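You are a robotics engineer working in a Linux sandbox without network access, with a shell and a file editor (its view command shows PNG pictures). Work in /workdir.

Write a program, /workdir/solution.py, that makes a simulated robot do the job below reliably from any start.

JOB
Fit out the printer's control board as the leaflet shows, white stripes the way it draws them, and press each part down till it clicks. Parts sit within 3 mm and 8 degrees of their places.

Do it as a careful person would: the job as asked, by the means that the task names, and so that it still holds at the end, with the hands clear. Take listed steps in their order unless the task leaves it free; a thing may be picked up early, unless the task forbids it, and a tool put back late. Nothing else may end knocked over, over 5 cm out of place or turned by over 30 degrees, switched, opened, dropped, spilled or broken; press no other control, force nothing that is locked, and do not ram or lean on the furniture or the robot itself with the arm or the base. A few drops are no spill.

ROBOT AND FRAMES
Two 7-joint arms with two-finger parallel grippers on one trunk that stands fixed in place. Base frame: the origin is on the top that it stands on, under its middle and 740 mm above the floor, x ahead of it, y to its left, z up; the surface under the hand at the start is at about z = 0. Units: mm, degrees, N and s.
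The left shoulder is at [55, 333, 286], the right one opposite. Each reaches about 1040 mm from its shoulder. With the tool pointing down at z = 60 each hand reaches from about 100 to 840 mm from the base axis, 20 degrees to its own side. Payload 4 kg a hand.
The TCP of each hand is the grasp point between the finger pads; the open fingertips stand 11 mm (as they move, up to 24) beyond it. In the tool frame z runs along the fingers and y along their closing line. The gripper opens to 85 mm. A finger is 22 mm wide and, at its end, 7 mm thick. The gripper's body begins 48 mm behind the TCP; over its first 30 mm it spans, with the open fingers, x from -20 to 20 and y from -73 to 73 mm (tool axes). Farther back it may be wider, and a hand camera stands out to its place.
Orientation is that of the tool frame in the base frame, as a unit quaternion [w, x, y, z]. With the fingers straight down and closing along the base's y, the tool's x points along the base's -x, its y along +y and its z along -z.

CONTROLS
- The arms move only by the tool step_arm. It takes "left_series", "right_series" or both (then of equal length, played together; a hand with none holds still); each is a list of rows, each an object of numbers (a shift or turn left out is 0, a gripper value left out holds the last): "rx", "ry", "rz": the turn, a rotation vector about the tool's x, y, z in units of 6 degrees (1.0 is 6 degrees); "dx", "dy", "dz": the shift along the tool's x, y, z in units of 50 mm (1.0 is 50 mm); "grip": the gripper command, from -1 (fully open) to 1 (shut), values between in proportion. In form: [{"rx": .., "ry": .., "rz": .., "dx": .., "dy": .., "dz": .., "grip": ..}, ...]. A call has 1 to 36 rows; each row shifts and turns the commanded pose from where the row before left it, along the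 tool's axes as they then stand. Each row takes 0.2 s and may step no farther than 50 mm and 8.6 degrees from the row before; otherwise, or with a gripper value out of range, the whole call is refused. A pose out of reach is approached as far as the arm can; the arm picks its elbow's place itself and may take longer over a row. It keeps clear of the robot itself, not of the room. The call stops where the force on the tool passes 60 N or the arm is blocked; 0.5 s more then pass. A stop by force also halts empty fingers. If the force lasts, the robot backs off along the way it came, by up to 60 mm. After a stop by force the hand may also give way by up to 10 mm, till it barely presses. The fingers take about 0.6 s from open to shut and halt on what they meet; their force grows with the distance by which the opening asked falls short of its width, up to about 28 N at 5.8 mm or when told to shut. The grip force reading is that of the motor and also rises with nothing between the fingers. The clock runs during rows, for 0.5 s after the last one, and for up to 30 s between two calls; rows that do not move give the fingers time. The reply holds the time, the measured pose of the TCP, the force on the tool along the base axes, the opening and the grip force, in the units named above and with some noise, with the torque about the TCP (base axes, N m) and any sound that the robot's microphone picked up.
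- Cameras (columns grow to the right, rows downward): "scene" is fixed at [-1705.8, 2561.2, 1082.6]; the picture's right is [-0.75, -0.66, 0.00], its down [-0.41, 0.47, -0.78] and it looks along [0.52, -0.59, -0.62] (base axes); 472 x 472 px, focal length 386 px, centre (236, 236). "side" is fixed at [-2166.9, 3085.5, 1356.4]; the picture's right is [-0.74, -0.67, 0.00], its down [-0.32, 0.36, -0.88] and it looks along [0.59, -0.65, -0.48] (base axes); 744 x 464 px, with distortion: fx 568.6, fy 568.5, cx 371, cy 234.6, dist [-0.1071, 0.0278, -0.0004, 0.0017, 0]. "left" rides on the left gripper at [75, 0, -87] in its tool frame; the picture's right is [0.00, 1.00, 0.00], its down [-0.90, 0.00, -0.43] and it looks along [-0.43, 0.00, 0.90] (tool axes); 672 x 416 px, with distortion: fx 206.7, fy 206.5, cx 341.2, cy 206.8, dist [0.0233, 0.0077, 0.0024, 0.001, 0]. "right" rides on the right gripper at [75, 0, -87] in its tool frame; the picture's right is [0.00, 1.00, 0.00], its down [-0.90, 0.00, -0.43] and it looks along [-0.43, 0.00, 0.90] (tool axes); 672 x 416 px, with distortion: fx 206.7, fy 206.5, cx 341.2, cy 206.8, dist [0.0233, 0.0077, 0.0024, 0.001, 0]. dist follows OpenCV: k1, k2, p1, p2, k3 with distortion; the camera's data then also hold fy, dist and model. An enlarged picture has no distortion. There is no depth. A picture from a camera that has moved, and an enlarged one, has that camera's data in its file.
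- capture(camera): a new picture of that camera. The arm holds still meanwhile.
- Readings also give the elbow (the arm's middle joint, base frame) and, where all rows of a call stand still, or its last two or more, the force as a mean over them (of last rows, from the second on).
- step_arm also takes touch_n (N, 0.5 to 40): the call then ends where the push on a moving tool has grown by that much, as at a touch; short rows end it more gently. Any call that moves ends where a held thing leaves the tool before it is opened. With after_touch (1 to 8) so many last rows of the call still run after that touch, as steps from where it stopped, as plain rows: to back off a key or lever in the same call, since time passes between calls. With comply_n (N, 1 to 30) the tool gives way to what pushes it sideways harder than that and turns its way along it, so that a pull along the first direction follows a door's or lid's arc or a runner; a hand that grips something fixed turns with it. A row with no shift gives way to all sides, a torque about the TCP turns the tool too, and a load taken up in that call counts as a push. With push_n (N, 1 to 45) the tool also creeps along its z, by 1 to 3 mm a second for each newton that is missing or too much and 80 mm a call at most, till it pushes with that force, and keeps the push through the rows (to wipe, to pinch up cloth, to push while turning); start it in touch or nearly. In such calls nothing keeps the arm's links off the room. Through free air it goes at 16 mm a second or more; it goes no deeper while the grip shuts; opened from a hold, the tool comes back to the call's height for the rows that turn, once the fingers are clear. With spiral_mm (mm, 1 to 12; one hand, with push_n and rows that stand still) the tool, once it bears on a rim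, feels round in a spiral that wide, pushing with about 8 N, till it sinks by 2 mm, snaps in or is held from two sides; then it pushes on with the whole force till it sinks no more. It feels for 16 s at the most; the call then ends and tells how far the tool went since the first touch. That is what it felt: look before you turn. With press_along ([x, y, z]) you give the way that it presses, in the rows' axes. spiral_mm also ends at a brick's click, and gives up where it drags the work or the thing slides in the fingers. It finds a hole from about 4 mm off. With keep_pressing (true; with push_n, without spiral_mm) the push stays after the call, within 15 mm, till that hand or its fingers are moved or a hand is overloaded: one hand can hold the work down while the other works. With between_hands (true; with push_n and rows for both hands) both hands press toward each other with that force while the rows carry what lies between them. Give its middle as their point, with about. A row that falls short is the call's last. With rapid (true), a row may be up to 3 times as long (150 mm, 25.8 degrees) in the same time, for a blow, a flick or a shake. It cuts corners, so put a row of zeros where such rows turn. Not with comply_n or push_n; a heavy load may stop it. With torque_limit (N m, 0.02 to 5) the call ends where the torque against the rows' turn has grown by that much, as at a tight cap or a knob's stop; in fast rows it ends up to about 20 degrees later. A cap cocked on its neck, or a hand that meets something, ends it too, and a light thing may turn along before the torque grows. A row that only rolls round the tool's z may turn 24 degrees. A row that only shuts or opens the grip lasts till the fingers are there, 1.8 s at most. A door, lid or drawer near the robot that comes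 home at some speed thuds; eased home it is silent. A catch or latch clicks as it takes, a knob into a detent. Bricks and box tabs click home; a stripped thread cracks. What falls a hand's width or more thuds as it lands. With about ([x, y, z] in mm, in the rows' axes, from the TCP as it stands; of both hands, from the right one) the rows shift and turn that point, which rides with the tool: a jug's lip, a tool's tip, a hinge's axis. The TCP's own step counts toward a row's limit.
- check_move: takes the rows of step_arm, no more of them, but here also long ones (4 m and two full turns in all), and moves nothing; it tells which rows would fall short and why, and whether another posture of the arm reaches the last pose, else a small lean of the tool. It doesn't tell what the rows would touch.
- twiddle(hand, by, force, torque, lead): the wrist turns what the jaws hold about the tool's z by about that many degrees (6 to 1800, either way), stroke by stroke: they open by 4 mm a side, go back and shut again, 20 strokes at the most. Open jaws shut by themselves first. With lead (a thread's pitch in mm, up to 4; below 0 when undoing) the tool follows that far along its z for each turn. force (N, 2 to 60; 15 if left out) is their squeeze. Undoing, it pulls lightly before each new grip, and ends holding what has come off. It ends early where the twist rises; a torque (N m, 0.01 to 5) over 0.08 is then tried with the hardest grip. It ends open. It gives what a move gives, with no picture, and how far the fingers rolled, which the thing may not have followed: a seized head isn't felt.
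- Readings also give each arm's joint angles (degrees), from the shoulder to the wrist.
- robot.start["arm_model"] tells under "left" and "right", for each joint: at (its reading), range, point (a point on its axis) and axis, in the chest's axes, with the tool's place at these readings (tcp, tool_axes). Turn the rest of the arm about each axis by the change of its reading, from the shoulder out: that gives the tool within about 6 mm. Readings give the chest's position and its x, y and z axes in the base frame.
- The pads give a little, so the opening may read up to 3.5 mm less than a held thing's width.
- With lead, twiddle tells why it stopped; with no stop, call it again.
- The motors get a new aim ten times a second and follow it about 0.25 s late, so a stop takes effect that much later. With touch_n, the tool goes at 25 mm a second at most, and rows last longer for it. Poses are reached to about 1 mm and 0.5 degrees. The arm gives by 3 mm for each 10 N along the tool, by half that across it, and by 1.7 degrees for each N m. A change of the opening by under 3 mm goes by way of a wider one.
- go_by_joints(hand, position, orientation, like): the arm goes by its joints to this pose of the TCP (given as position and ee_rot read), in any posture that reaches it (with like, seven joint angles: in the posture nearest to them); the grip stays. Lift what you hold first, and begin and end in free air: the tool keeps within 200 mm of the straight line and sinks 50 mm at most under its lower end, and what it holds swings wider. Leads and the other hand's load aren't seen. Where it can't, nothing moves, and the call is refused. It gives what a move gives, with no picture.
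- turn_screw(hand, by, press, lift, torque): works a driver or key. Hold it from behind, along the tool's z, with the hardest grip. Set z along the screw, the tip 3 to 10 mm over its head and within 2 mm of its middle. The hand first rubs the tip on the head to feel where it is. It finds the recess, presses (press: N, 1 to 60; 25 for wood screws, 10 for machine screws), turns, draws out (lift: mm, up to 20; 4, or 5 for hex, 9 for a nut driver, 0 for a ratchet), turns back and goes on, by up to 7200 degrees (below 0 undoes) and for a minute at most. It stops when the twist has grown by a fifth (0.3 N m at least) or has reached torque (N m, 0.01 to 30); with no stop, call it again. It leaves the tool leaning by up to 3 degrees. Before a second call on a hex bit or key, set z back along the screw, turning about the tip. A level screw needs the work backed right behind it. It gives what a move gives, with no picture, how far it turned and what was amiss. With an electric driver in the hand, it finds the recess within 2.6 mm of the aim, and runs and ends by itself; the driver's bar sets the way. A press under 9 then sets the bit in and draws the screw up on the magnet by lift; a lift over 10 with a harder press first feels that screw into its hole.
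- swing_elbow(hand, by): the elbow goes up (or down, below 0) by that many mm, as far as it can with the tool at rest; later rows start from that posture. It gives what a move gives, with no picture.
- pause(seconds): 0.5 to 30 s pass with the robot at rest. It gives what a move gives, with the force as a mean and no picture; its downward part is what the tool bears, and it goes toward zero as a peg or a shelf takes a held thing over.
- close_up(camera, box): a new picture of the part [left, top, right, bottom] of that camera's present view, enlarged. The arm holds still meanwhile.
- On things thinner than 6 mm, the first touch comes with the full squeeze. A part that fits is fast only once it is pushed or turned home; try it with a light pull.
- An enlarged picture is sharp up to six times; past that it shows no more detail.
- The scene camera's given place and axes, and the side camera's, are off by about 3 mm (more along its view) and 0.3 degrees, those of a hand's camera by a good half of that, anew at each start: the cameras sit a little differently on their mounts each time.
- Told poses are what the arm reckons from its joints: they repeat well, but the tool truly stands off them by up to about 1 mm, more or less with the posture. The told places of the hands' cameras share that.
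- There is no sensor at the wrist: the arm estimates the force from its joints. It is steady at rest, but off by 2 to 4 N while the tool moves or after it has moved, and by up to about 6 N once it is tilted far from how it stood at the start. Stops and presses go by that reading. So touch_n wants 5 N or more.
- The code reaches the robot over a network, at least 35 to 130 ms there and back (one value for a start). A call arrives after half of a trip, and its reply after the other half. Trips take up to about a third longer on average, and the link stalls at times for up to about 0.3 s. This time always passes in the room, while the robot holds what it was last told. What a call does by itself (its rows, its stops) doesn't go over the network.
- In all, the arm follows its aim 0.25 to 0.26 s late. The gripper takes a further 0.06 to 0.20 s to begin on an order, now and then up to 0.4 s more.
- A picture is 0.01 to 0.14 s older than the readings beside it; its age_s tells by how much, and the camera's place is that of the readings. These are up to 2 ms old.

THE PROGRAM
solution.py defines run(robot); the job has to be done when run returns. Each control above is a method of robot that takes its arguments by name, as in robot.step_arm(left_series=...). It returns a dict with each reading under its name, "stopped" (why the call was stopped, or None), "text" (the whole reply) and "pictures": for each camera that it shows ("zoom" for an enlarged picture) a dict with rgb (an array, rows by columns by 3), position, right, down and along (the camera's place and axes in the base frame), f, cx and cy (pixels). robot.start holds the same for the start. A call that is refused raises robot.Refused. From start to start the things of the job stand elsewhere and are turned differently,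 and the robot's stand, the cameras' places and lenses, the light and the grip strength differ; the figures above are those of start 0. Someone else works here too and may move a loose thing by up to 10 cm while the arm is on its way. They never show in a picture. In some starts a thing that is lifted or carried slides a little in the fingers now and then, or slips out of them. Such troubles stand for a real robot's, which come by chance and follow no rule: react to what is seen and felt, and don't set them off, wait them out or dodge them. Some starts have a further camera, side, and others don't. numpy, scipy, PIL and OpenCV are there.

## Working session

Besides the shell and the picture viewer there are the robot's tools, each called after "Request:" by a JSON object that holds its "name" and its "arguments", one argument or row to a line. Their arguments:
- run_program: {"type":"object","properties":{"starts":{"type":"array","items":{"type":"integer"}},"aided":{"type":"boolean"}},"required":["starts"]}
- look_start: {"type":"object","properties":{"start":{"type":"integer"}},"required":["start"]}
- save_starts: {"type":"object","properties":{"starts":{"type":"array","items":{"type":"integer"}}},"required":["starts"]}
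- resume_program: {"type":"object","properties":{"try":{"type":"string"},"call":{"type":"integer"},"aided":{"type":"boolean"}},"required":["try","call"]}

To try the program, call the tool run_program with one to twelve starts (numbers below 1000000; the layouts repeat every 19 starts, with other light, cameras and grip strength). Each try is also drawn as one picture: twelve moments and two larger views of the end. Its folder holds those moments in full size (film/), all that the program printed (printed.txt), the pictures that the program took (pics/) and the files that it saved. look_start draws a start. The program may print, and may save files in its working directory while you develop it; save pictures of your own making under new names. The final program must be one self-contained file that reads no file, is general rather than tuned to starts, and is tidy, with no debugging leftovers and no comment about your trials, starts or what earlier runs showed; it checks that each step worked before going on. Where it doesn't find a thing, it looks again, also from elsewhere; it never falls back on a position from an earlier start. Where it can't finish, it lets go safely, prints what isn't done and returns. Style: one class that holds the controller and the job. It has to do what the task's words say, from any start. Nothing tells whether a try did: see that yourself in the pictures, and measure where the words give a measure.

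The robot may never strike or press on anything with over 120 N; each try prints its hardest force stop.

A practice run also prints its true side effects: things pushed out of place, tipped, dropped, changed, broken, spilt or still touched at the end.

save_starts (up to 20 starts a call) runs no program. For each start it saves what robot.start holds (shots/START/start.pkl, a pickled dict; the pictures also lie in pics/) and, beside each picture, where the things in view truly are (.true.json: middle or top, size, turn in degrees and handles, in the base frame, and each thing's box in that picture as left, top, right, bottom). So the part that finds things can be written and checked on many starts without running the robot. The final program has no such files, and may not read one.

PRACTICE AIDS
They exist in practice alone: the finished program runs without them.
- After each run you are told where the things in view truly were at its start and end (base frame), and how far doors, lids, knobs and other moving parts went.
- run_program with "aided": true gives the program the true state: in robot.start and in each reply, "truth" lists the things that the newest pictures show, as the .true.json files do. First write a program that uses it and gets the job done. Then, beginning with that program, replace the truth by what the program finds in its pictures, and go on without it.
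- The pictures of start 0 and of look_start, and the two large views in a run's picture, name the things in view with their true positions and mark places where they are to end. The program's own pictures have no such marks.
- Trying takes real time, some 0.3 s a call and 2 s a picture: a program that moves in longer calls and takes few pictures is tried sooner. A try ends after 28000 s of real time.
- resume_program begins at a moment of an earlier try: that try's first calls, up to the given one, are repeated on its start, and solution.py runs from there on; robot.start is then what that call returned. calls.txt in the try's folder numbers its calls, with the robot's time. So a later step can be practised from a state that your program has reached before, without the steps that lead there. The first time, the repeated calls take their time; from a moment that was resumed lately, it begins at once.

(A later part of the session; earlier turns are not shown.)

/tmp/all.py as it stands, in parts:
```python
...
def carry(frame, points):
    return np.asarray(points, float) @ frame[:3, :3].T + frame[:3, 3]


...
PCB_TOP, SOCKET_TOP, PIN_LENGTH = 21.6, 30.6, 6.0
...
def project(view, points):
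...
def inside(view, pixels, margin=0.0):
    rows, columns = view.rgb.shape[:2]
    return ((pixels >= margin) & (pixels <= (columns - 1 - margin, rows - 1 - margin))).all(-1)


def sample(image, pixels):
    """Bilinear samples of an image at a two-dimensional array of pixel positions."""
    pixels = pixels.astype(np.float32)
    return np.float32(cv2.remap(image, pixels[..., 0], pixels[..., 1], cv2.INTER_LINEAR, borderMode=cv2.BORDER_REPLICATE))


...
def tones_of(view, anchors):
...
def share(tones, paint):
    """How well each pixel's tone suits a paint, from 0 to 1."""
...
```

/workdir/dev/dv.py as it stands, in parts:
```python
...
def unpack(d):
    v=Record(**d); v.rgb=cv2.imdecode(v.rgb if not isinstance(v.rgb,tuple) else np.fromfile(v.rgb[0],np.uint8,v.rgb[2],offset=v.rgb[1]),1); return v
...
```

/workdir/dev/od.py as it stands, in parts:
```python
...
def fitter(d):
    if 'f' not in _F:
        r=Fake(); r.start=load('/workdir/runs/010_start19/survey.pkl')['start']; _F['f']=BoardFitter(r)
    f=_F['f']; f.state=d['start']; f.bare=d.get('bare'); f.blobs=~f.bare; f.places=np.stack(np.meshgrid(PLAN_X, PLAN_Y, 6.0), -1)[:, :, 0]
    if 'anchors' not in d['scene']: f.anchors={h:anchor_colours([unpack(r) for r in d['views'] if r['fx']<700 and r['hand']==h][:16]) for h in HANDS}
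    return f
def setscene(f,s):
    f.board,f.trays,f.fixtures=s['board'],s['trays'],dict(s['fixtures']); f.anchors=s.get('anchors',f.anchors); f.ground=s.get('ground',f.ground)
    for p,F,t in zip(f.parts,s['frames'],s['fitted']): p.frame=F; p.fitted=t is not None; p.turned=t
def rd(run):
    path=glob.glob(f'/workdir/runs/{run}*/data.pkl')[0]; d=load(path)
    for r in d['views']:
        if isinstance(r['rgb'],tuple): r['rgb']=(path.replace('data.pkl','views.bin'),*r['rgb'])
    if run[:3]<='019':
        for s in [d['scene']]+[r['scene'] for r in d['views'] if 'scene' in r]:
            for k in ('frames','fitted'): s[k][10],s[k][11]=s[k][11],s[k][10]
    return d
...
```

```bash
cd /workdir; cat src/m_motion.py src/n_sight.py; cat dev/o_v.py dev/od.py dev/o_ident.py dev/o_read.py dev/t_drop.py
```

```text
# ------------------------------------------------------------------ the controller and the job

HANDS = ('left', 'right')
OTHER = {'left': 'right', 'right': 'left'}
SIDE = {'left': 1, 'right': -1}
WIDE_OPEN = 85.0
MOST_LEAN = 68.0
HOVER = 45.0
STAGE_COST = 3.0
PLAIN = 0.72
SURVEY_STATIONS = {'left': ((720, 90), (380, 90), (700, -90), (400, -90)),
                   'right': ((-380, -90), (-60, -90), (-420, 90), (-100, 90))}
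SURVEY_SHIFTS = ((390, 0), (340, 60), (420, -50))
JOINT_SWEEPS = np.array([1, 1, 0.7, 0.7, 0.4, 0.5, 0.2])
HAND_MARGINS = {'pad': 0.0, 'finger': 2.0, 'palm': 6.0, 'hand': 6.0}


def fixture(boxes, margin, frame=None):
    return Record(shape=model(boxes or [box('', 1, 1, -2, -1)]), frame=pose() if frame is None else frame, margin=margin)


class BoardFitter:
    """Finds the parts, brings each into a hold that suits its place, and presses it home."""

    def __init__(self, robot):
        self.robot = robot
        self.state = robot.start
        self.arms = {hand: read_arm(robot.start, hand) for hand in HANDS}
        self.aim = {hand: self.tool(hand) for hand in HANDS}
        self.lens = {hand: self.view_from(robot.start['pictures'][hand]) for hand in HANDS}
        self.mount = {hand: inverse(self.tool(hand)) @ self.lens[hand].pose for hand in HANDS}
        self.mount_error = {hand: pose() for hand in HANDS}
        self.held = {hand: None for hand in HANDS}
        self.random = np.random.default_rng(0)
        self.board, self.dropped, self.loosened = None, False, False
        self.parts = [Record(name=f'{colour} {name}', colour=colour, kind=KINDS[name], kind_name=name, step=step,
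                             seat=pose(seat), frame=None, last=None, sure=True, merit=1.0, fitted=False, turned=pose(),
                             shunned=0.0, staged=0, stuck=0)
                      for step, entries in enumerate(STEPS) for colour, name, seat in entries]
        for one in KINDS.values():
            one.grasps, one.rests, one.templates = grasps(one), rests(one.solid), templates(one.looks)
        self.anchors, self.trays, self.no_parts, self.sounds, self.surveys = {}, [], [], [], 0
        self.ground = np.ones((len(PLAN_Y), len(PLAN_X)), bool)
        self.litter = ~self.ground
        self.bare = self.blobs = self.places = self.lost_at = self.working = None
        self.fixtures = {
            'bench': fixture([box('', 3000, 3000, -50, 0)], -0.5),
            'columns': fixture([box('', 90, 90, 0, 335, *arm.shoulder[:2]) for arm in self.arms.values()], 10.0),
            'mast': fixture([box('', 110, 110, 0, 900, 0)], 10.0),
            'beyond': fixture([box('', 3000, 400, 0, 2000, 0, y) for y in (PLAN_Y[0] - 180, PLAN_Y[-1] + 200)]
                              + [box('', 400, 3000, 0, 2000, -450)], 0.0),
            'unseen': fixture([box('', 900, 3000, 0, 110, 550), box('', 500, 3000, 0, 280, 800)], 10.0)}

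    # -------------------------------------------------------------- readings

    def heed(self, reply):
        """Notes the sounds that a reply tells of."""
        for line in reply['text'].splitlines():
            self.sounds += [sound for sound in ('snap', 'pop') if line.startswith('heard') and sound in line]
            self.loosened |= line.startswith('heard') and 'pop' in line
        return reply

    def tool(self, hand):
        w, x, y, z = self.state[hand + '_ee_rot']
        return pose(self.state[hand + '_position'], Rotation.from_quat((x, y, z, w)).as_matrix())

    def joints(self, hand):
        return np.array(self.state[hand + '_joint angles'], float)

    def gap(self, hand):
        return self.state[hand + '_finger_gap']

    def force(self, hand):
        return np.array(self.state[hand + '_contact_force'], float)

    @staticmethod
    def view_from(picture):
        axes = Rotation.from_matrix(np.transpose([picture['right'], picture['down'], picture['along']])).as_matrix()
        return Record(rgb=np.array(picture['rgb'], np.uint8), pose=pose(picture['position'], axes),
                      fx=picture['f'], fy=picture.get('fy', picture['f']),
                      cx=picture['cx'] - 0.5, cy=picture['cy'] - 0.5, dist=picture.get('dist'))

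    def camera(self, hand, tool):
        """The whole view that a hand's camera has at a tool pose."""
        return Record(**{**vars(self.lens[hand]), 'pose': tool @ self.mount_error[hand] @ self.mount[hand]})

    def zoom(self, hand, window):
        """An enlarged picture of a part of the camera's view."""
        reply = self.heed(self.robot.close_up(camera=hand, box=[int(round(edge)) for edge in window]))
        view = self.view_from(reply['pictures']['zoom'])
        view.tool = pose(self.state[hand + '_position'], view.pose[:3, :3] @ self.mount[hand][:3, :3].T)
        view.hand, view.gap = hand, self.gap(hand)
        view.pose = view.tool @ self.mount_error[hand] @ self.mount[hand]
        return view

    def look_at(self, hand, points):
        """The largest picture that holds all of these points."""
        camera = self.camera(hand, self.tool(hand))
        size = np.array(camera.rgb.shape[1::-1], float)
        pixels = project(camera, points)
        half = size / 2 * np.clip((np.ptp(pixels, axis=0) / size).max(), 1 / 6, 1)
        centre = np.clip((pixels.min(0) + pixels.max(0)) / 2, half, size - half)
        return self.zoom(hand, [*(centre - half), *(centre + half)])

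    # -------------------------------------------------------------- keeping clear

    def links(self, hand, angles):
        _, elbows, wrists = arm_places(self.arms[hand], angles)
        return together([rods(elbows, wrists, 42, 10), rods(0.6 * self.arms[hand].shoulder + 0.4 * elbows, elbows, 45, 10)])

    def arm_bodies(self, hand, angles, gap):
        return together([self.hand_bodies(arm_places(self.arms[hand], angles)[0], gap), self.links(hand, angles)])

    @staticmethod
    def hand_bodies(tools, gap, play=0.0):
        shape = hand_model(gap, play)
        return solids(shape, tools, [HAND_MARGINS[paint] for paint in shape.paints])

    def scenery(self):
        """The trays and the board, each with its pose."""
        return self.trays + ([] if self.board is None else [(BOARD, self.board)])

    def obstacles(self, without=(), idle=None):
        """All that stands in the way, but for some parts; with idle, also that arm as it stands."""
        groups = [solids(thing.shape, thing.frame, thing.margin) for thing in self.fixtures.values()]
        groups += [solids(shape, frame, 0.3) for shape, frame in self.scenery()]
        for part in self.parts:
            if part.frame is not None and part not in without:
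                groups.append(solids(part.kind.solid, part.frame, 0.5 if part.fitted else 1.5))
        if idle:
            *arm, margins = self.arm_bodies(idle, self.joints(idle), self.gap(idle))
            groups.append((*arm, margins + 25))
        return together(groups)

    def room(self, hand, angles, obstacles):
        """The room that an arm and its load have in each of some postures."""
        bodies, load = self.arm_bodies(hand, angles, self.gap(hand)), self.held[hand]
        if load:
            bodies = together([bodies, solids(load.part.kind.solid, arm_places(self.arms[hand], angles)[0] @ load.hold, 2.0)])
        return clearance(bodies, obstacles, 14.0)

    def passable(self, hand, start, goal, obstacles):
        """Whether a joint move keeps clear of everything, allowing for tight spots at its two ends."""
        room = self.room(hand, np.linspace(start, goal, 2 + int(abs(goal - start) @ JOINT_SWEEPS / 1.5)), obstacles)
        ramp = 0.7 * np.arange(len(room)) - 1.5
        return (room >= np.minimum(12.0, np.minimum(room[0] + ramp, room[-1] + ramp[::-1]))).all()

    def waypoints(self, hand, start, goal):
        """Postures through which a way round may lead: above and behind the straight one, and some at random."""
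        arm, found = self.arms[hand], []
        for angles in np.linspace(start, goal, 5):
            tool = arm_places(arm, angles)[0][0]
            inward = unit((arm.shoulder - tool[:3, 3]) * (1, 1, 0))
            options, awkward = postures(arm, [
                pose(tool[:3, 3] + lift * Z + pull * inward, rotation) for lift in (30, 70, 140, 220, 320) for pull in (-80, 0, 80, 180)
                for rotation in (tool[:3, :3], aligning(tool[:3, 2], -Z) @ tool[:3, :3])])
            distance = np.where(np.isfinite(awkward), abs(options - angles).sum(2), np.inf)
            found += list(options[np.arange(len(options)), distance.argmin(1)][np.isfinite(distance.min(1))])
        scatter = np.linspace(start, goal, 150) + self.random.normal(size=(150, 7)) * (25, 25, 12, 25, 30, 30, 50)
        return np.vstack([*found, scatter.clip(arm.limits[:, 0] + 10, arm.limits[:, 1] - 10)])

    def find_route(self, hand, goal):
        """Postures that lead clear of everything from the present one to goal, or None."""
        start, obstacles = self.joints(hand), self.obstacles(idle=OTHER[hand])
        if self.passable(hand, start, goal, obstacles):
            return [start, goal]
        nodes = self.waypoints(hand, start, goal)
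        room = self.room(hand, nodes, obstacles)
        nodes, tight = np.vstack([start, goal, nodes[room > 8]]), np.append([0, 0], 14 - room[room > 8])
        lengths = abs(nodes[:, None] - nodes) @ JOINT_SWEEPS + 12 + 3 * (tight[:, None] + tight)
        checked = set()
        while len(checked) < 400:
            before = dijkstra(lengths, indices=1, return_predecessors=True)[1]
            if before[0] < 0:
                break
            route = [0]
            while route[-1] != 1:
                route.append(before[route[-1]])
            for a, b in [leg for leg in zip(route, route[1:]) if leg not in checked]:
                checked.add((a, b))
                if not self.passable(hand, nodes[a], nodes[b], obstacles):
                    lengths[a, b] = lengths[b, a] = 0
                    for near, far in ((a, b), (b, a)):
                        lengths[near] += 20 * (lengths[near] > 0) * (abs(nodes - nodes[far]) @ JOINT_SWEEPS < 25)
                        lengths[:, near] = lengths[near]
                    break
            else:
                return list(nodes[route])
        return None

    def hops(self, hand, start, goal):
        """Cuts a joint move into pieces over which the tool keeps near its straight line."""
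        places = arm_places(self.arms[hand], np.linspace(start, goal, 17))[0][:, :3, 3]
        stray = np.linalg.norm(places - np.linspace(places[0], places[-1], 17), axis=1).max()
        if stray < 120 and places[:, 2].min() > min(places[0, 2], places[-1, 2]) - 25:
            return [goal]
        return self.hops(hand, start, (start + goal) / 2) + self.hops(hand, (start + goal) / 2, goal)

    # -------------------------------------------------------------- moving

    def travel(self, hand, target):
        """Takes the tool through free air to a pose, in a good posture. Tells whether it got there."""
        arm = self.arms[hand]
        options, awkward = postures(arm, target)
        cost = awkward[0] + abs(options[0] - self.joints(hand)).max(1) / 120
        cost[clearance(self.arm_bodies(hand, options[0], self.gap(hand)), self.obstacles(idle=OTHER[hand])) < -1] = np.inf
        for choice in np.argsort(cost)[:min(3, np.isfinite(cost).sum())]:
            route = self.find_route(hand, options[0, choice])
            if route is None:
                continue
            stops = [stop for a, b in zip(route, route[1:]) if abs(b - a).max() > 1 for stop in self.hops(hand, a, b)]
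            tools = [arm_places(arm, stop)[0][0] for stop in stops[:-1]] + [target]
            try:
                return all(self.go_in_pieces(hand, tool, stop) for tool, stop in zip(tools, stops or [route[-1]]))
            except self.robot.Refused:
                continue
        return False

    def go(self, hand, target, like):
        x, y, z, w = Rotation.from_matrix(target[:3, :3]).as_quat().tolist()
        self.state = self.heed(self.robot.go_by_joints(hand=hand, position=target[:3, 3].tolist(),
                                                       orientation=[w, x, y, z], like=like.tolist()))
        return self.arrived(hand, target)

    def go_warily(self, hand, target, like):
        """Goes by joints; where the hand meets something, it goes back and keeps off that place from then on."""
        before, posture = self.tool(hand), self.joints(hand)
        if self.go(hand, target, like):
            return True
        if 'force' in str(self.state['stopped']) or 'blocked' in str(self.state['stopped']):
            place = self.tool(hand)
            self.go(hand, before, posture)
            if apart(place, before)[0] > 60:
                self.fixtures[f'met {len(self.fixtures)}'] = fixture(hand_model(self.gap(hand)).boxes, 0.0, place)
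        return False

    def go_in_pieces(self, hand, target, like, halvings=3):
        """Goes by joints, in two halves where the robot refuses the whole move."""
        try:
            return self.go_warily(hand, target, like)
        except self.robot.Refused:
            if not halvings:
                raise
        middle = (self.joints(hand) + like) / 2
        return (self.go_in_pieces(hand, arm_places(self.arms[hand], middle)[0][0], middle, halvings - 1)
                and self.go_in_pieces(hand, target, like, halvings - 1))

    def arrived(self, hand, target):
        """Keeps track of the pose that the arm is aiming for, and tells whether the move ran through."""
        distance, turned = apart(target, self.tool(hand))
        through = not self.state['stopped'] and distance < 4 + np.linalg.norm(self.force(hand)) and turned < 8
        self.aim[hand] = target if through else self.tool(hand)
        return through

    def slide(self, hand, target, pace=20.0, **stops):
        """Moves the tool straight to a pose, pace mm a row. Tells whether it got there."""
        start = self.aim[hand]
        distance, turned = apart(start, target)
        count = max(1, math.ceil(distance / pace), math.ceil(turned / 6))
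        spin = start[:3, :3].T @ turn_between(start, target) / count
        rows = []
        for k in range(count):
            axes = start[:3, :3] @ Rotation.from_rotvec(k * spin, degrees=True).as_matrix()
            shift = axes.T @ (target[:3, 3] - start[:3, 3]) / count
            rows.append(dict(zip(('dx', 'dy', 'dz', 'rx', 'ry', 'rz'), [*(shift / 50).tolist(), *(spin / 6).tolist()])))
        for first in range(0, count, 36):
            self.state = self.heed(self.robot.step_arm(**{hand + '_series': rows[first:first + 36]}, **stops))
            if self.state['stopped']:
                break
        return self.arrived(hand, target)

    def set_gap(self, hand, gap):
        grip = float(np.clip(1 - 2 * gap / WIDE_OPEN, -1, 1))
        self.state = self.heed(self.robot.step_arm(**{hand + '_series': [{'grip': grip}]}))

    def park(self, hand):
        """Takes an arm out to its own side, where the other has the bench to itself."""
        place = self.arms[hand].shoulder * (1, 1, 0) + (0, SIDE[hand] * 290, 330)
        if np.linalg.norm(self.tool(hand)[:3, 3] - place) < 30:
            return
        targets = [pose(place, turn(Z, yaw) @ DOWN) for yaw in range(0, 360, 30)]
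        options, awkward = postures(self.arms[hand], targets)
        cost = (awkward + abs(options - self.joints(hand)).sum(2) / 100).min(1)
        for _ in range(3):
            if any(self.travel(hand, targets[k]) for k in np.argsort(cost)[:3]):
                break
            self.slide(hand, self.backed_off(self.aim[hand], 60), 10, touch_n=10)

    def use(self, hand):
        """Makes way for a hand."""
        if self.working != hand:
            self.park(OTHER[hand])
            self.working = hand

    # -------------------------------------------------------------- looking

    def calibrate(self, hand):
        """Finds how the camera truly sits on its mount from where it sees the open finger pads."""
        half, tip, tool = 42.6, fingertip(85.2), self.tool(hand)
        edges = np.array([[(11, half + 1, tip - 2.1), (11, half + 6, tip - 2.1)], [(-6, half, tip), (6, half, tip)]]
                         + [[(11, half + y, tip - 7), (11, half + y, tip - 23)] for y in (2.15, 7.25)])
        pads = [edges * (1, side, 1) + (-0.87, 0, 0.35) for side in (-1, 1)]
        self.mount_error[hand] = pose()
        views = [self.look_at(hand, carry(tool, pad.mean((0, 1)) + 22 * (CORNERS - 0.5))) for pad in pads]
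        offset = np.zeros(3)
        for step in (0.8, 0.25, 0.06):
            offsets = offset + step * np.array(list(itertools.product(range(-7, 8), repeat=3)))
            support = sum(line_support(view, carry(view.tool, pad + offsets[:, None, None]), max(1, 5 * step)).sum(1)
                          for view, pad in zip(views, pads))
            offset = offsets[support.argmax()]
        self.mount_error[hand] = pose(-offset)

# o_v.py [-u] RUN:calls ... : examine views with the best answer (and the 'usual' mask with -u)
exec(open('/workdir/dev/od.py').read())
U='-u' in sys.argv; ims=[]
for a in [a for a in sys.argv[1:] if a!='-u']:
    run,calls=a.split(':'); d=rd(run); f=fitter(d); P={p.name:p for p in f.parts}
    for r in d['views']:
        if str(r['call']) in calls.split(','):
            v=unpack(r); items=[]
            if r.get('answers'): items=[(P[r['answers'][0][0]].kind.looks,r['answers'][0][1])]
            elif 'fit' in r: items=[(P[r['part']].kind.looks,r['fit'])]
            ims.append(cv2.resize(draw(v,items,gain=1.15) if items else bgr(v,1.15),(470,291),interpolation=cv2.INTER_AREA))
            if U:
                setscene(f,r['scene']); v=f.explain(v,[P[n] for n in r.get('parts',[r.get('part')])]); ims.append(cv2.resize(cv2.cvtColor((np.nan_to_num(v.usual,nan=.5)*255).astype(np.uint8),cv2.COLOR_GRAY2BGR),(470,291),interpolation=cv2.INTER_AREA))
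mont(ims,'pics/m.png',min(len(ims),4 if U else 3),1)
exec(open('/workdir/dev/dv.py').read())
exec(open('/workdir/dev/truths.py').read())
def tname(p): return {'blue processor module':'processor module','yellow relay':'bed relay','pale fan bridge':'fan bridge'}.get(p.name,p.name)
class Fake: Refused=Exception
_F={}
def fitter(d):
    if 'f' not in _F:
        r=Fake(); r.start=load('/workdir/runs/010_start19/survey.pkl')['start']; _F['f']=BoardFitter(r)
    f=_F['f']; f.state=d['start']; f.bare=d.get('bare'); f.blobs=~f.bare; f.places=np.stack(np.meshgrid(PLAN_X, PLAN_Y, 6.0), -1)[:, :, 0]
    if 'anchors' not in d['scene']: f.anchors={h:anchor_colours([unpack(r) for r in d['views'] if r['fx']<700 and r['hand']==h][:16]) for h in HANDS}
    return f
def setscene(f,s):
    f.board,f.trays,f.fixtures=s['board'],s['trays'],dict(s['fixtures']); f.anchors=s.get('anchors',f.anchors); f.ground=s.get('ground',f.ground)
    for p,F,t in zip(f.parts,s['frames'],s['fitted']): p.frame=F; p.fitted=t is not None; p.turned=t
def rd(run):
    path=glob.glob(f'/workdir/runs/{run}*/data.pkl')[0]; d=load(path)
    for r in d['views']:
        if isinstance(r['rgb'],tuple): r['rgb']=(path.replace('data.pkl','views.bin'),*r['rgb'])
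    if run[:3]<='019':
        for s in [d['scene']]+[r['scene'] for r in d['views'] if 'scene' in r]:
            for k in ('frames','fitted'): s[k][10],s[k][11]=s[k][11],s[k][10]
    return d
def bgr(v,g=1): return np.clip(v.rgb[...,::-1]*float(g),0,255).astype(np.uint8)
def compare(run):
    d=rd(run); f=fitter(d); setscene(f,d['scene']); T=TRUTHS[int(run.split('start')[1])%19][2]
    for p in f.parts:
        t=T[tname(p)]
        if p.frame is None: print(run,'MISSING',p.name,t['centre'],t['tilt']); continue
        e=carry(p.frame,p.kind.looks.middle)-t['centre']; tilt=angle(p.frame[:3,2],Z); yaw=(math.degrees(math.atan2(p.frame[1,0],p.frame[0,0]))-t['yaw']); sy=360/len(p.kind.turns); yaw=(yaw+sy/2)%sy-sy/2
        if np.linalg.norm(e)>3.5 or abs(tilt-t['tilt'])>5 or (t['tilt']<45 and abs(yaw)>4): print(run,p.name,t['centre'],'err',e.round(1),'tilt %.1f/%d yaw %.1f'%(tilt,t['tilt'],yaw))
exec(open('/workdir/dev/od.py').read())
import time
for a in sys.argv[1:]:
    run,calls=a.split(':'); d=rd(run); f=fitter(d); P={p.name:p for p in f.parts}
    for r in d['views']:
        if 'answers' in r and (calls=='all' or str(r['call']) in calls.split(',')):
            setscene(f,r['scene']); parts=[P[n] for n in r['parts']]
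            for p in f.parts: p.last=None
            v=f.explain(unpack(r),parts); t0=time.time(); A=f.identify(v,r['point'],parts); o=r['answers'][0] if r['answers'] else None
            a=A[0] if A else None
            ds=lambda n,F,m:'%s %s up%s m%.2f'%(n,carry(F,P[n].kind.looks.middle).round(1),F[2,:3].round(2),m)
            same=(a is None or a.merit<.45) and (o is None or o[2]<.45) or (a and o and a.part.name==o[0] and apart(a.frame,o[1])[0]<1 and min(apart(a.frame@t,o[1])[1] for t in a.part.kind.turns)<4 and abs(a.merit-o[2])<.05)
            if calls!='all' or not same: print(run[-2:],r['call'],'WAS',o and ds(*o),'NOW',a and ds(a.part.name,a.frame,a.merit),'%.1fs'%(time.time()-t0),flush=True)
exec(open('/workdir/dev/od.py').read())
def surveys(d):
    cur=[]; 
    for r in d['views']:
        if 600<r['fx']<660 and 'part' not in r and 'point' not in r and 'board' not in r and r['tool'][2,3]>300: cur.append(r)
        elif len(cur)>20: yield cur,r; cur=[]
        elif 'scene' in r: cur=[]
if __name__=='__main__':
  for run in sys.argv[1:]:
    d=rd(run); f=fitter(d)
    for n,(V,nxt) in enumerate(surveys(d)):
        if n>1 or 'scene' not in nxt: continue
        setscene(f,nxt['scene']); B=f.board; t0=time.time()
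        if n==0: f.board=None; f.trays=[]
        f.read_bench([unpack(r) for r in V]); S=f.suspects()
        print(run[-2:],V[0]['call'],len(V),'board d',np.round(apart(B,f.board),2),'on board',[(carry(inverse(f.board),s.point)[:2].round().tolist(),round(float(s.doubt),1)) for s in S if s.point[2]>20],len(S),'%.0fs'%(time.time()-t0),flush=True)
# practice only: lets some parts fall over the board, to exercise the recovery
RATE=0.2
def _ins(s,hand,turned):
    L=s.held[hand]; p=L.part
    if not hasattr(s,'rng'): s.rng=np.random.default_rng(int(abs(s.robot.start['right_position'][0]*10+s.robot.start['left_position'][1]*1000)))
    if not hasattr(p,'tested'):
        p.tested=True
        if s.rng.random()<RATE:
            spot=(s.rng.uniform(-85,85),s.rng.uniform(-60,50),p.seat[2,3]+s.rng.uniform(40,60))
            if s.travel(hand,s.board@pose(spot)@turned@inverse(L.hold)):
                s.log('TESTDROP',p.name,np.round(spot)); s.set_gap(hand,L.width+25); s.slide(hand,shifted(s.aim[hand],10*Z)); s.set_gap(hand,0); return
    BoardFitter.insert(s,hand,turned)
Dev.insert=_ins
```

```bash
cd /workdir; python3 dev/o_v.py -u 025_start96:549,551,692 2>&1 | tail -3; python3 dev/o_ident.py 025_start96:549,551,692; cat dev/t4.py | head -90
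```

```text
96 549 WAS blue processor module [467.7  57.6  28.8] up[-0.01 -0.01 -1.  ] m0.40 NOW blue processor module [467.7  57.6  28.8] up[-0.01 -0.01 -1.  ] m0.40 1.0s
96 551 WAS blue processor module [467.9  57.6  28.9] up[-0.  0. -1.] m0.54 NOW blue processor module [467.9  57.6  28.9] up[-0.  0. -1.] m0.54 2.8s
96 692 WAS blue processor module [468.5  56.4  30.2] up[-0.  0. -1.] m0.66 NOW blue processor module [468.5  56.4  30.2] up[-0.  0. -1.] m0.66 3.0s

def traced(name,fmt):
    fn=getattr(BoardFitter,name)
    def call(s,*a,**k):
        t0=time.time(); r=fn(s,*a,**k); m=fmt(s,r,*a,**k)
        if m: s.log(name,m,*(['(%.0fs)'%(time.time()-t0)] if time.time()-t0>8 else []))
        return r
    setattr(Dev,name,call)
def gdesc(p,g):
    T=p.kind.grasps.tools[g]; return 'w%.0f lean%.0f c%.1f'%(p.kind.grasps.widths[g],math.degrees(math.atan2(T[2,0],-T[2,2])),p.kind.grasps.costs[g])
def dd(A,B): return '%s %s'%((B-A)[:3,3].round(1),turn_between(A,B).round(1))
def _vo(s,hand,part,frame):
    v=BoardFitter.view_of(s,hand,part,frame); v.rec.update(part=part.name,prior=frame,fit=frame,scene=s.scene(),held=s.held[hand] and s.held[hand].taken); return v
Dev.view_of=_vo
def f_sight(s,r,hand,part,frame,*a):
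    s.out[-1]['fit']=r.frame; return 'd%s f%.2f c%.2f%s'%(dd(frame,r.frame),r.firm,r.colours,'' if r.stripe_seen else ' nostripe')
traced('sight',f_sight)
def _ch(s,hand):
    L=s.held[hand]; b=L and L.taken; r=BoardFitter.check_hold(s,hand)
    if s.held[hand]: s.out[-1]['fit']=s.tool(hand)@L.hold; s.log('hold',r,dd(b,L.hold),'f%.2f'%L.firm,'' if L.stripe_seen else 'nostripe',L.part.name if not r else '')
    return r
Dev.check_hold=_ch
traced('press_in',lambda s,r,hand,seated,e:'%s at %s %s'%(r,(s.tool(hand)-seated)[:3,3].round(1),[l[:200] for l in s.state['text'].split('\n') if 'spiral' in l or 'felt' in l]))
traced('bring_tips',lambda s,r,t,g,c:'%s n%d %s'%(r[0],np.isfinite(c).sum(),r[0] and 'at %s z%s y%s gap %.0f'%(r[1][:3,3].round(1),r[1][:3,2],r[1][:3,1],s.gap(r[0]))))
traced('pushers',lambda s,r,p,h,l:'heading %d length %d best %.1f'%(h,l,r[2].min()))
traced('nudge',lambda s,r,p:p.name)
traced('press_home',lambda s,r,*a:str(r))
def _cs(s,hand,part,clicked):
    n=len(s.out); BoardFitter.check_seat(s,hand,part,clicked); seat=s.board@part.seat@part.turned; F=LAST['r'][0]; s.out[n]['fit']=F
    s.log('seat',clicked,part.fitted,dd(seat,F),'f%.2f'%LAST['f'])
Dev.check_seat=_cs
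_firm=firmness
def firmness(*a,**k):
    LAST['f']=r=_firm(*a,**k); return r
traced('plan',lambda s,r,part,*a,**k:'%s %s'%(part.name,r and '%s %s cost %.1f %s'%(r.hand,gdesc(part,r.grasp),r.cost,'SEAT' if r.stage is None else 'STAGE '+s.desc(part,r.stage))))
traced('travel',lambda s,r,hand,t:not r and 'FAILED %s %s z%s x%s from %s'%(hand,t[:3,3].round(),t[:3,2].round(2),t[:3,0].round(2),s.joints(hand).round()))
traced('set_gap',lambda s,r,hand,g:g==0 and 'gap %.1f force %.0f F%s'%(s.gap(hand),s.state[hand+'_finger_force'],s.force(hand)))
traced('slide',lambda s,r,hand,t,pace=20,**k:(pace<=3 or not r) and '%s z%.1f err%s F%s %s'%(r,t[2,3],(s.tool(hand)-t)[:3,3].round(1),s.force(hand).round(),s.state['stopped'] or ''))
traced('find_board',lambda s,r,hand:'%s %s'%(r,s.board[:3,3]))
traced('survey',lambda s,r:'missing %s'%[p.name for p in s.parts if p.frame is None])
traced('look_again',lambda s,r,p:'%s %s'%(p.name,p.frame is not None))
traced('shun',lambda s,r,*a:'x') if 0 else 0
def _fit(s,p):
    s.log('=====',p.name,p.frame is not None and s.desc(p,p.frame)); r=BoardFitter.fit(s,p); s.log('FITTED' if r else 'NOT FITTED',p.name); s.save()
    if not r:
        for _ in range(5):
            if s.still_held(s.working): s.put_aside(s.working)
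    if not r: s.failed.append(p.name); s.parts=[q for q in s.parts if q is not p]; s.lost.append(p)
    return True
Dev.fit=_fit
_refine=refine; LAST={}
def refine(*a,**k):
    LAST['r']=r=_refine(*a,**k); return r
def _cb(s,hand,point,size):
    B=s.board; r=BoardFitter.check_board(s,hand,point,size); F,sup=LAST['r']; s.out[-1].update(prior=B,board=F,scene=s.scene(),held=s.held[hand] and s.held[hand].hold)
    s.log('board',r,(carry(F@inverse(B),point)-point).round(1),'yaw %.2f z%.1f s%.2f'%(turn_between(B,F)[2],F[2,3],sup)); return r
Dev.check_board=_cb
traced('review',lambda s,r:'done')
def body(f):
    f.work(); f.clear_up(); f.log('END',f.failed); print('not fitted',f.failed)
```

View /workdir/pics/m.png

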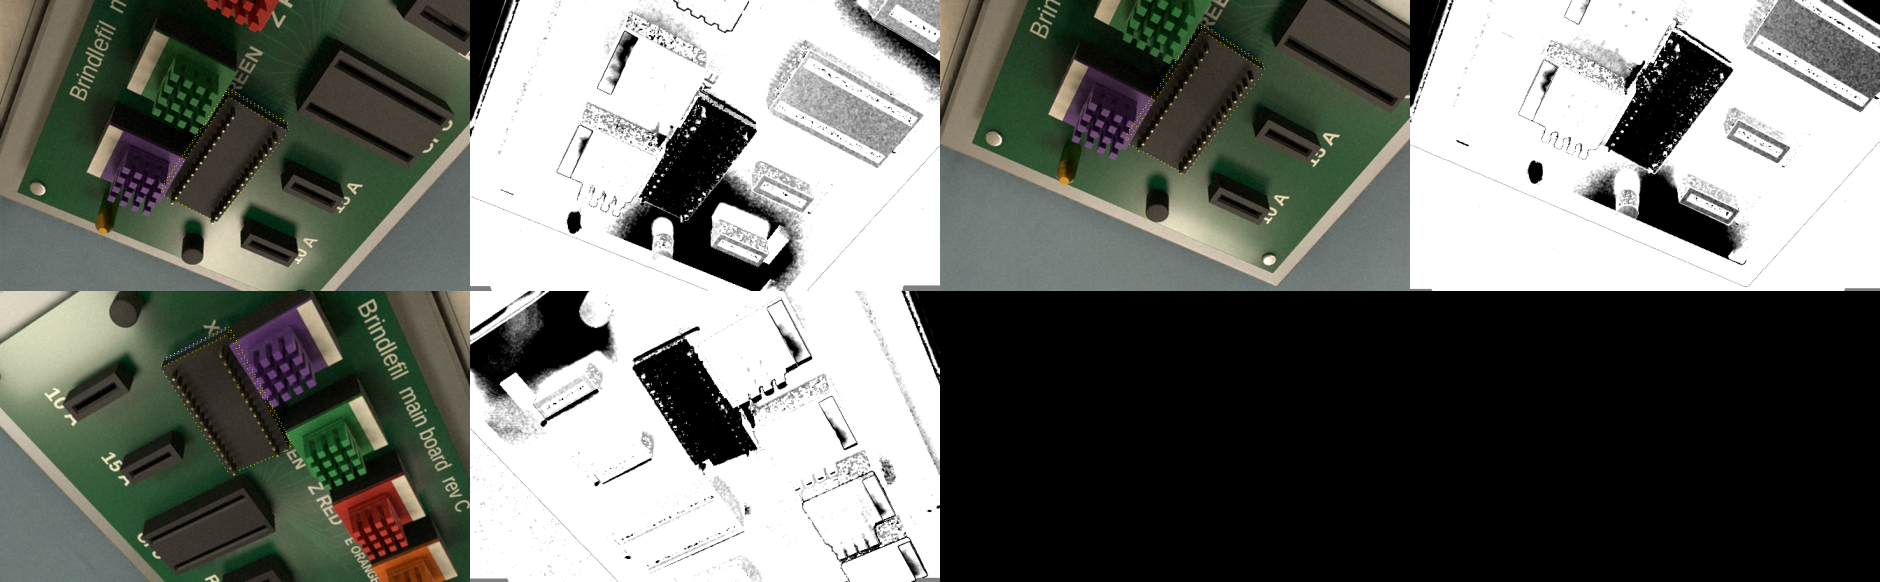

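```bash
cd /workdir; cat > dev/o_black.py <<'E'
exec(open('/workdir/dev/od.py').read())
for run in sys.argv[1:]:
    d=rd(run); f=fitter(d); out={}
    for r in [r for r in d['views'] if 'board' in r][:12]:
        setscene(f,r['scene']); v=unpack(r); v.tones=tones_of(v,f.anchors[v.hand])
        pts=carry(r['board'],[(x,-27+y,SOCKET_TOP) for x in (-3,0,3) for y in range(-15,16,2)]); px=project(v,pts)
        if inside(v,px).all(): out.setdefault(v.hand,[]).append(sample(v.tones,px))
    for h,t in out.items():
        t=np.vstack(t); print(run[-3:],h,np.median(t,0).round(2),np.percentile(t[:,1],90).round(2),'share %.2f'%share(t,'black').mean())
E
python3 dev/o_black.py $(ls runs | grep -E '^02[15]_start' | grep -v png)
```

```text
Traceback (most recent call last):
  File "/workdir/dev/o_black.py", line 9, in <module>
    t=np.vstack(t); print(run[-3:],h,np.median(t,0).round(2),np.percentile(t[:,1],90).round(2),'share %.2f'%share(t,'black').mean())
                                                                           ~^^^^^
IndexError: index 1 is out of bounds for axis 1 with size 1
```

```bash
cd /workdir; cat src/a_geom.py src/c_fit.py | sed -n '1,400p'
```

```text
import itertools
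import math
from types import SimpleNamespace as Record

import cv2
import numpy as np
from scipy import ndimage
from scipy.sparse.csgraph import dijkstra
from scipy.spatial.transform import Rotation

# ------------------------------------------------------------------ geometry
# A pose is a 4 x 4 matrix. Lengths are in mm and angles in degrees.

X, Y, Z = np.eye(3)
CORNERS = np.array(list(itertools.product((0, 1), repeat=3)), bool)


def unit(v):
    v = np.asarray(v, float)
    return v / (np.linalg.norm(v, axis=-1, keepdims=True) + 1e-12)


def turn(axis, degrees):
    return Rotation.from_rotvec(unit(axis) * math.radians(degrees)).as_matrix()


def pose(position=(0, 0, 0), rotation=None):
    result = np.eye(4)
    result[:3, 3] = position
    if rotation is not None:
        result[:3, :3] = rotation
    return result


def inverse(frame):
    return pose(-frame[:3, :3].T @ frame[:3, 3], frame[:3, :3].T)


def carry(frame, points):
    return np.asarray(points, float) @ frame[:3, :3].T + frame[:3, 3]


def lowest(frame, points):
    """The height of the lowest of some points of a frame."""
    return carry(frame, points)[:, 2].min()


def shifted(frame, by):
    return pose(frame[:3, 3] + by, frame[:3, :3])


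def turn_between(a, b):
    """Rotation vector, in base axes, that turns pose a to pose b."""
    return Rotation.from_matrix(b[:3, :3] @ a[:3, :3].T).as_rotvec(degrees=True)


def apart(a, b):
    """Distance and angle between two poses."""
    return np.linalg.norm(b[:3, 3] - a[:3, 3]), np.linalg.norm(turn_between(a, b))


def angle(a, b):
    return math.degrees(math.acos(np.clip(unit(a) @ unit(b), -1, 1)))


def aligning(a, b):
    """The shortest rotation that takes direction a to direction b."""
    axis = np.cross(a, b)
    if np.linalg.norm(axis) < 1e-9:
        axis = np.cross(a, (0.6, 0.0, 0.8))
    return turn(axis, angle(a, b))


def box(paint, width, depth, bottom, top, x=0.0, y=0.0, radius=0.0):
    """A box of a model; a radius below 0 marks one whose edges are not to be measured."""
    return paint, (x - width / 2, y - depth / 2, bottom), (x + width / 2, y + depth / 2, top), radius


def model(boxes):
    paints, low, high, radii = zip(*boxes)
    low, high = np.array(low, float), np.array(high, float)
    return Record(paints=paints, low=low, high=high, radii=np.array(radii, float), boxes=list(boxes),
                  corners=np.where(CORNERS[None], high[:, None], low[:, None]).reshape(-1, 3),
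                  middle=(low.min(0) + high.max(0)) / 2, size=high.max(0) - low.min(0))


def cast(shape, origin, rays):
    """Where rays first meet a model: distance (inf for a miss), box and face."""
    reciprocal = (1 / np.where(np.abs(rays) < 1e-9, 1e-9, rays)).T[..., None]
    origin = np.reshape(origin, (-1, 3)).T[..., None]
    a, b = (shape.low.T[:, None] - origin) * reciprocal, (shape.high.T[:, None] - origin) * reciprocal
    enter, leave = np.minimum(a, b), np.maximum(a, b).min(0)
    distance = enter.max(0)
    distance[(distance > leave) | (leave < 0)] = np.inf
    which, each = distance.argmin(1), np.arange(len(rays))
    axis = enter[:, each, which].argmax(0)
    return distance[each, which], which, 2 * axis + (rays[each, axis] < 0)

# ------------------------------------------------------------------ pictures
# A view holds a picture, its camera's pose (x right, y down, z along) and its lens.

def project(view, points):
    local = (np.asarray(points, float) - view.pose[:3, 3]) @ view.pose[:3, :3]
    depth = np.maximum(local[..., 2], 1.0)
    x, y = local[..., 0] / depth, local[..., 1] / depth
    if view.dist is not None:
        k1, k2, p1, p2, k3 = view.dist
        r2 = np.minimum(x * x + y * y, 6.0)
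        radial = 1 + r2 * (k1 + r2 * (k2 + r2 * k3))
        x, y = (x * radial + 2 * p1 * x * y + p2 * (r2 + 2 * x * x),
                y * radial + p1 * (r2 + 2 * y * y) + 2 * p2 * x * y)
    return np.stack([view.cx + view.fx * x, view.cy + view.fy * y], -1)


def rays_through(view, pixels):
    pixels = np.asarray(pixels, float)
    local = np.stack([(pixels[..., 0] - view.cx) / view.fx, (pixels[..., 1] - view.cy) / view.fy,
                      np.ones(pixels.shape[:-1])], -1)
    return unit(local @ view.pose[:3, :3].T)


def pixel_size(view, point):
    return np.linalg.norm(point - view.pose[:3, 3]) / view.fx


def inside(view, pixels, margin=0.0):
    rows, columns = view.rgb.shape[:2]
    return ((pixels >= margin) & (pixels <= (columns - 1 - margin, rows - 1 - margin))).all(-1)


def sample(image, pixels):
    """Bilinear samples of an image at a two-dimensional array of pixel positions."""
    pixels = pixels.astype(np.float32)
    return np.float32(cv2.remap(image, pixels[..., 0], pixels[..., 1], cv2.INTER_LINEAR, borderMode=cv2.BORDER_REPLICATE))


def hidden(view, points, occluders):
    """Which points lie behind one of the (model, pose) pairs."""
    result = np.zeros(len(points), bool)
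    for shape, frame in occluders:
        back = inverse(frame)
        eye = carry(back, view.pose[:3, 3])
        result |= cast(shape, eye, carry(back, points) - eye)[0] < 1
    return result


def visible_edges(view, shape, frame, occluders=()):
    """Points on the edges of a model that a view shows, with the face on either side of each."""
    eye = carry(inverse(frame), view.pose[:3, 3])
    pixel = pixel_size(view, carry(frame, shape.middle))
    owner, axis, corner = np.nonzero((shape.radii >= 0)[:, None, None] & ~CORNERS.T)
    radius, along = shape.radii[owner, None], np.eye(3)[axis]
    outward = np.where(CORNERS[corner], 1.0, -1.0) * (1 - along)
    middles = (shape.low + shape.high)[owner] / 2 + outward * ((shape.high - shape.low)[owner] / 2 - radius)
    lengths = (shape.high - shape.low)[owner, axis] - 2 * radius[:, 0] - 5 * pixel
    facing = ((eye - middles) * outward > 0).sum(1)
    tangent = np.cross(along, eye - middles)
    middles += radius * unit(np.where(facing[:, None] == 1, tangent * np.sign((tangent * outward).sum(1))[:, None], outward))
    counts = np.clip(lengths / (6 * pixel), 1, 24).astype(int) * ((facing > 0) & (lengths > 0))
    edge = np.repeat(np.arange(len(counts)), counts)
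    steps = ((np.arange(len(edge)) - (np.cumsum(counts) - counts)[edge] + 0.5) / counts[edge] - 0.5) * lengths[edge]
    points, along, owner = middles[edge] + steps[:, None] * along[edge], along[edge], owner[edge]
    rays = points - eye
    reach = np.linalg.norm(rays, axis=1)
    across = np.cross(along, unit(rays))
    keep = (np.linalg.norm(across, axis=1) > 0.25) & inside(view, project(view, carry(frame, points)), 4)
    across = unit(across)
    slack = shape.radii[owner]
    distance, which, _ = cast(shape, eye, unit(rays))
    keep &= (distance > reach - 0.3) | (which == owner)
    sides = []
    for sign in (-1, 1):
        beside = points + sign * across * (0.7 * pixel + 0.6 * slack)[:, None]
        distance, which, face = cast(shape, eye, unit(beside - eye))
        sides.append(np.where(np.isfinite(distance), 6 * which + face, -1))
        keep &= ~hidden(view, carry(frame, points + sign * across * 5 * pixel), occluders)
    paints = np.array(shape.paints + ('',))
    alike = paints[sides[0] // 6] == paints[sides[1] // 6]
    keep &= ~(alike & (sides[0] % 6 == sides[1] % 6))
    return Record(points=points[keep], across=across[keep], sides=np.array(sides).T[keep],
                  weight=np.where(alike, 0.3, 1.0)[keep], pixel=pixel)


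def face_colours(view, shape, frame, occluders=()):
    """The median colour that the view has on each face of a model and those like it; NaN where none is seen."""
    outline = project(view, carry(frame, shape.corners))
    rows, columns = view.rgb.shape[:2]
    low = np.clip(outline.min(0), 0, (columns - 2, rows - 2))
    high = np.clip(outline.max(0), low + 1, (columns - 1, rows - 1))
    grid = np.stack(np.meshgrid(*np.linspace(low, high, 44).T), -1)
    rays = rays_through(view, grid).reshape(-1, 3)
    distance, which, face = cast(shape, carry(inverse(frame), view.pose[:3, 3]), rays @ frame[:3, :3])
    seen = np.isfinite(distance)
    seen[seen] = ~hidden(view, view.pose[:3, 3] + rays[seen] * distance[seen, None], occluders)
    colours = sample(view.rgb, grid).reshape(-1, 3)[seen]
    faces = (6 * which + face)[seen]
    alike = (6 * np.unique(shape.paints, return_inverse=True)[1][:, None] + np.arange(6)).ravel()
    planes = np.stack([shape.low, shape.high], -1).ravel().round(1)
    table = np.full((len(alike) + 1, 3), np.nan)
    for groups, enough in ((alike, 1), (alike * 1000 + planes, 12)):
        for group, count in zip(*np.unique(groups[faces], return_counts=True)):
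            if count >= enough:
                table[:-1][groups == group] = np.median(colours[groups[faces] == group], 0)
    return table


def match_edges(view, shape, frame, reach, occluders=()):
    """For each visible edge point, the picture's edge within reach (mm) across it."""
    edges = visible_edges(view, shape, frame, occluders)
    if len(edges.points) < 4:
        return None
    start = project(view, carry(frame, edges.points))
    normal = unit(project(view, carry(frame, edges.points + 0.1 * edges.across)) - start)
    span = max(3, round(reach / edges.pixel))
    steps = np.arange(-span - 3, span + 4)
    line = start[:, None] + steps[:, None] * normal[:, None]
    tangent = (normal[:, ::-1] * (1, -1))[:, None]
    profile = sum(sample(view.rgb, line + k * tangent) for k in (-2.4, -0.8, 0.8, 2.4)) / 4
    slope = ndimage.gaussian_filter1d(profile, 1.0, axis=1, order=1, mode='nearest')
    colours = face_colours(view, shape, frame, occluders)[edges.sides]
    colours = np.where(np.isnan(colours), profile[:, [0, -1]], colours)
    expected = unit(colours[:, 1] - colours[:, 0])
    strength = np.maximum(np.einsum('nkc,nc->nk', slope, expected), 0)
    peak = (strength >= np.roll(strength, 1, 1)) & (strength > np.roll(strength, -1, 1)) & (abs(steps) <= span)
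    best = (peak * np.sqrt(strength) * np.exp(-0.7 * (steps / span) ** 2)).argmax(1).clip(1, len(steps) - 2)
    each = np.arange(len(best))
    before, at, after = (strength[each, best + k] for k in (-1, 0, 1))
    offset = steps[best] + np.clip((before - after) / (2 * np.minimum(before - 2 * at + after, -1e-6)), -1, 1)
    edges.normal, edges.view = normal, view
    edges.target = (start * normal).sum(1) + offset
    faint = np.clip(1.2 + colours.mean((1, 2)) / 30, 0, 4)
    edges.found = peak[each, best] * np.clip(at / faint, 0, 1)
    edges.plain = np.where(edges.sides.min(1) < 0, 1, np.linalg.norm(colours[:, 1] - colours[:, 0], axis=1) / (12 * faint)).clip(0.1, 1)
    return edges


def edge_errors(edges, frame):
    return (project(edges.view, carry(frame, edges.points)) * edges.normal).sum(1) - edges.target


def refine(views, shape, frame, freedom=(30, 30, 30, 30, 30, 30), reaches=(1.5, 1.0, 0.6, 0.4), occluders=()):
    """Fits a model's pose to the edges in the views.

    freedom is how far the pose may be off: mm along and degrees about the base axes.
    Returns the pose and the share of the model's edges that the pictures bear out.
    """
    centre = carry(frame, shape.middle)
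    about = carry(frame, shape.middle + (shape.size + 4) * (np.array(list(np.ndindex(7, 7, 3))) / (6, 6, 2) - 0.5))
    occluders = [one for one in occluders if any(hidden(view, about, [one]).any() for view in views)]

    def moved(step):
        rotation = Rotation.from_rotvec(step[3:], degrees=True).as_matrix()
        return pose(centre + step[:3] - rotation @ centre, rotation) @ frame

    step, support, prior = np.zeros(6), 0.0, 1 / np.square(freedom)
    for reach in reaches:
        found = [match_edges(view, shape, moved(step), reach, occluders) for view in views]
        found = [edges for edges in found if edges is not None]
        if not found:
            return frame, 0.0

        def errors(step):
            return np.concatenate([edge_errors(edges, moved(step)) for edges in found])

        wanted = np.concatenate([edges.weight for edges in found])
        weight = wanted * np.concatenate([edges.found for edges in found])
        pixel = np.concatenate([np.full(len(edges.weight), edges.pixel) for edges in found])
        error = errors(step)
        jacobian = np.stack([(errors(step + 0.01 * d) - error) / 0.01 for d in np.eye(6)], 1)
        change = np.zeros(6)
        for scale in (0.6, 0.4, 0.3, 0.2, 0.2):
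            spread = np.maximum(scale * reach / pixel, 0.6)
            trust = 0.15 * weight / (1 + ((error + jacobian @ change) / spread) ** 2)
            change = -np.linalg.solve(jacobian.T @ (trust[:, None] * jacobian) + np.diag(prior),
                                      jacobian.T @ (trust * error) + prior * step)
        step += change
        support = weight @ (abs(errors(step)) < np.maximum(1.3, 0.25 / pixel)) / wanted.sum()
    return moved(step), float(support)


def firmness(view, shape, frame, occluders=(), ways=range(0, 180, 15), unseen=0.0):
    """The share of a model's edges that a view bears out, in that way (degrees in the picture) in which it is least.

    Edges between faces that look alike count for little. unseen is what it comes to where no edge shows.
    """
    edges = match_edges(view, shape, frame, 0.6, occluders)
    if edges is None:
        return unseen
    good = edges.found * (abs(edge_errors(edges, frame)) < max(1.3, 0.25 / edges.pixel))
    directions = np.array([turn(Z, way)[:2, 0] for way in ways])
    weights = (edges.plain * np.sqrt(edges.weight))[:, None] * (edges.normal @ directions.T) ** 4
    return float(((good @ weights + 0.3 * unseen) / (weights.sum(0) + 0.3)).min())


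def line_support(view, lines, blur):
    """How strong the picture's edge is along each line; lines is an array (..., 2, 3) of end points."""
    ends = project(view, lines).reshape(-1, 2, 2)
    spots = ends[:, :1] + np.linspace(0, 1, 8)[:, None] * (ends[:, 1:] - ends[:, :1])
    normal = blur * unit((ends[:, 1:] - ends[:, :1])[..., ::-1] * (1, -1))
    image = cv2.GaussianBlur(np.float32(view.rgb), (0, 0), blur)
    step = (sample(image, spots + normal) - sample(image, spots - normal)) * inside(view, spots)[..., None]
    return np.sqrt(np.linalg.norm(step.mean(1), axis=1)).reshape(lines.shape[:-2])
```

```bash
cd /workdir; sed -i 's/append(sample(v.tones,px))/append(sample(v.tones,px[None])[0])/' dev/o_black.py; python3 dev/o_black.py $(ls runs | grep -E '^02[15]_start' | grep -v png)
```

```text
t81 left [102.36   0.02   0.49] 0.06 share 0.89
t81 right [43.7   0.02  0.44] 0.11 share 1.00
t82 right [48.14  0.05  0.35] 0.1 share 0.94
t82 left [35.37  0.01  0.44] 0.02 share 1.00
t84 right [57.02  0.02  0.52] 0.07 share 0.81
t84 left [40.05  0.01  0.44] 0.06 share 0.97
t85 right [39.27  0.02  0.41] 0.06 share 0.96
t88 right [48.31  0.05  0.38] 0.11 share 0.90
t88 left [29.72  0.03  0.37] 0.04 share 1.00
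t91 left [33.8   0.04  0.34] 0.06 share 1.00
t91 right [50.15  0.07  0.31] 0.13 share 0.96
t92 left [81.07  0.02  0.48] 0.08 share 0.72
t92 right [64.88  0.03  0.35] 0.09 share 1.00
t93 left [41.44  0.04  0.34] 0.12 share 1.00
t93 right [22.7   0.02  0.5 ] 0.03 share 0.90
104 right [28.86  0.05  0.34] 0.08 share 1.00
104 left [118.17   0.02   0.43] 0.06 share 1.00
107 left [154.96   0.01   0.5 ] 0.02 share 0.88
107 right [49.67  0.02  0.46] 0.05 share 0.88
108 left [51.68  0.04  0.34] 0.07 share 1.00
108 right [33.55  0.02  0.43] 0.03 share 1.00
110 left [27.49  0.05  0.33] 0.09 share 1.00
110 right [79.2   0.07  0.31] 0.1 share 0.95
112 left [35.77  0.04  0.35] 0.09 share 1.00
t95 left [32.71  0.04  0.37] 0.07 share 1.00
t96 right [75.32  0.03  0.41] 0.09 share 0.84
t96 left [26.93  0.06  0.3 ] 0.09 share 1.00
t99 left [43.59  0.04  0.33] 0.08 share 0.93
t99 right [23.45  0.03  0.39] 0.08 share 0.99
```

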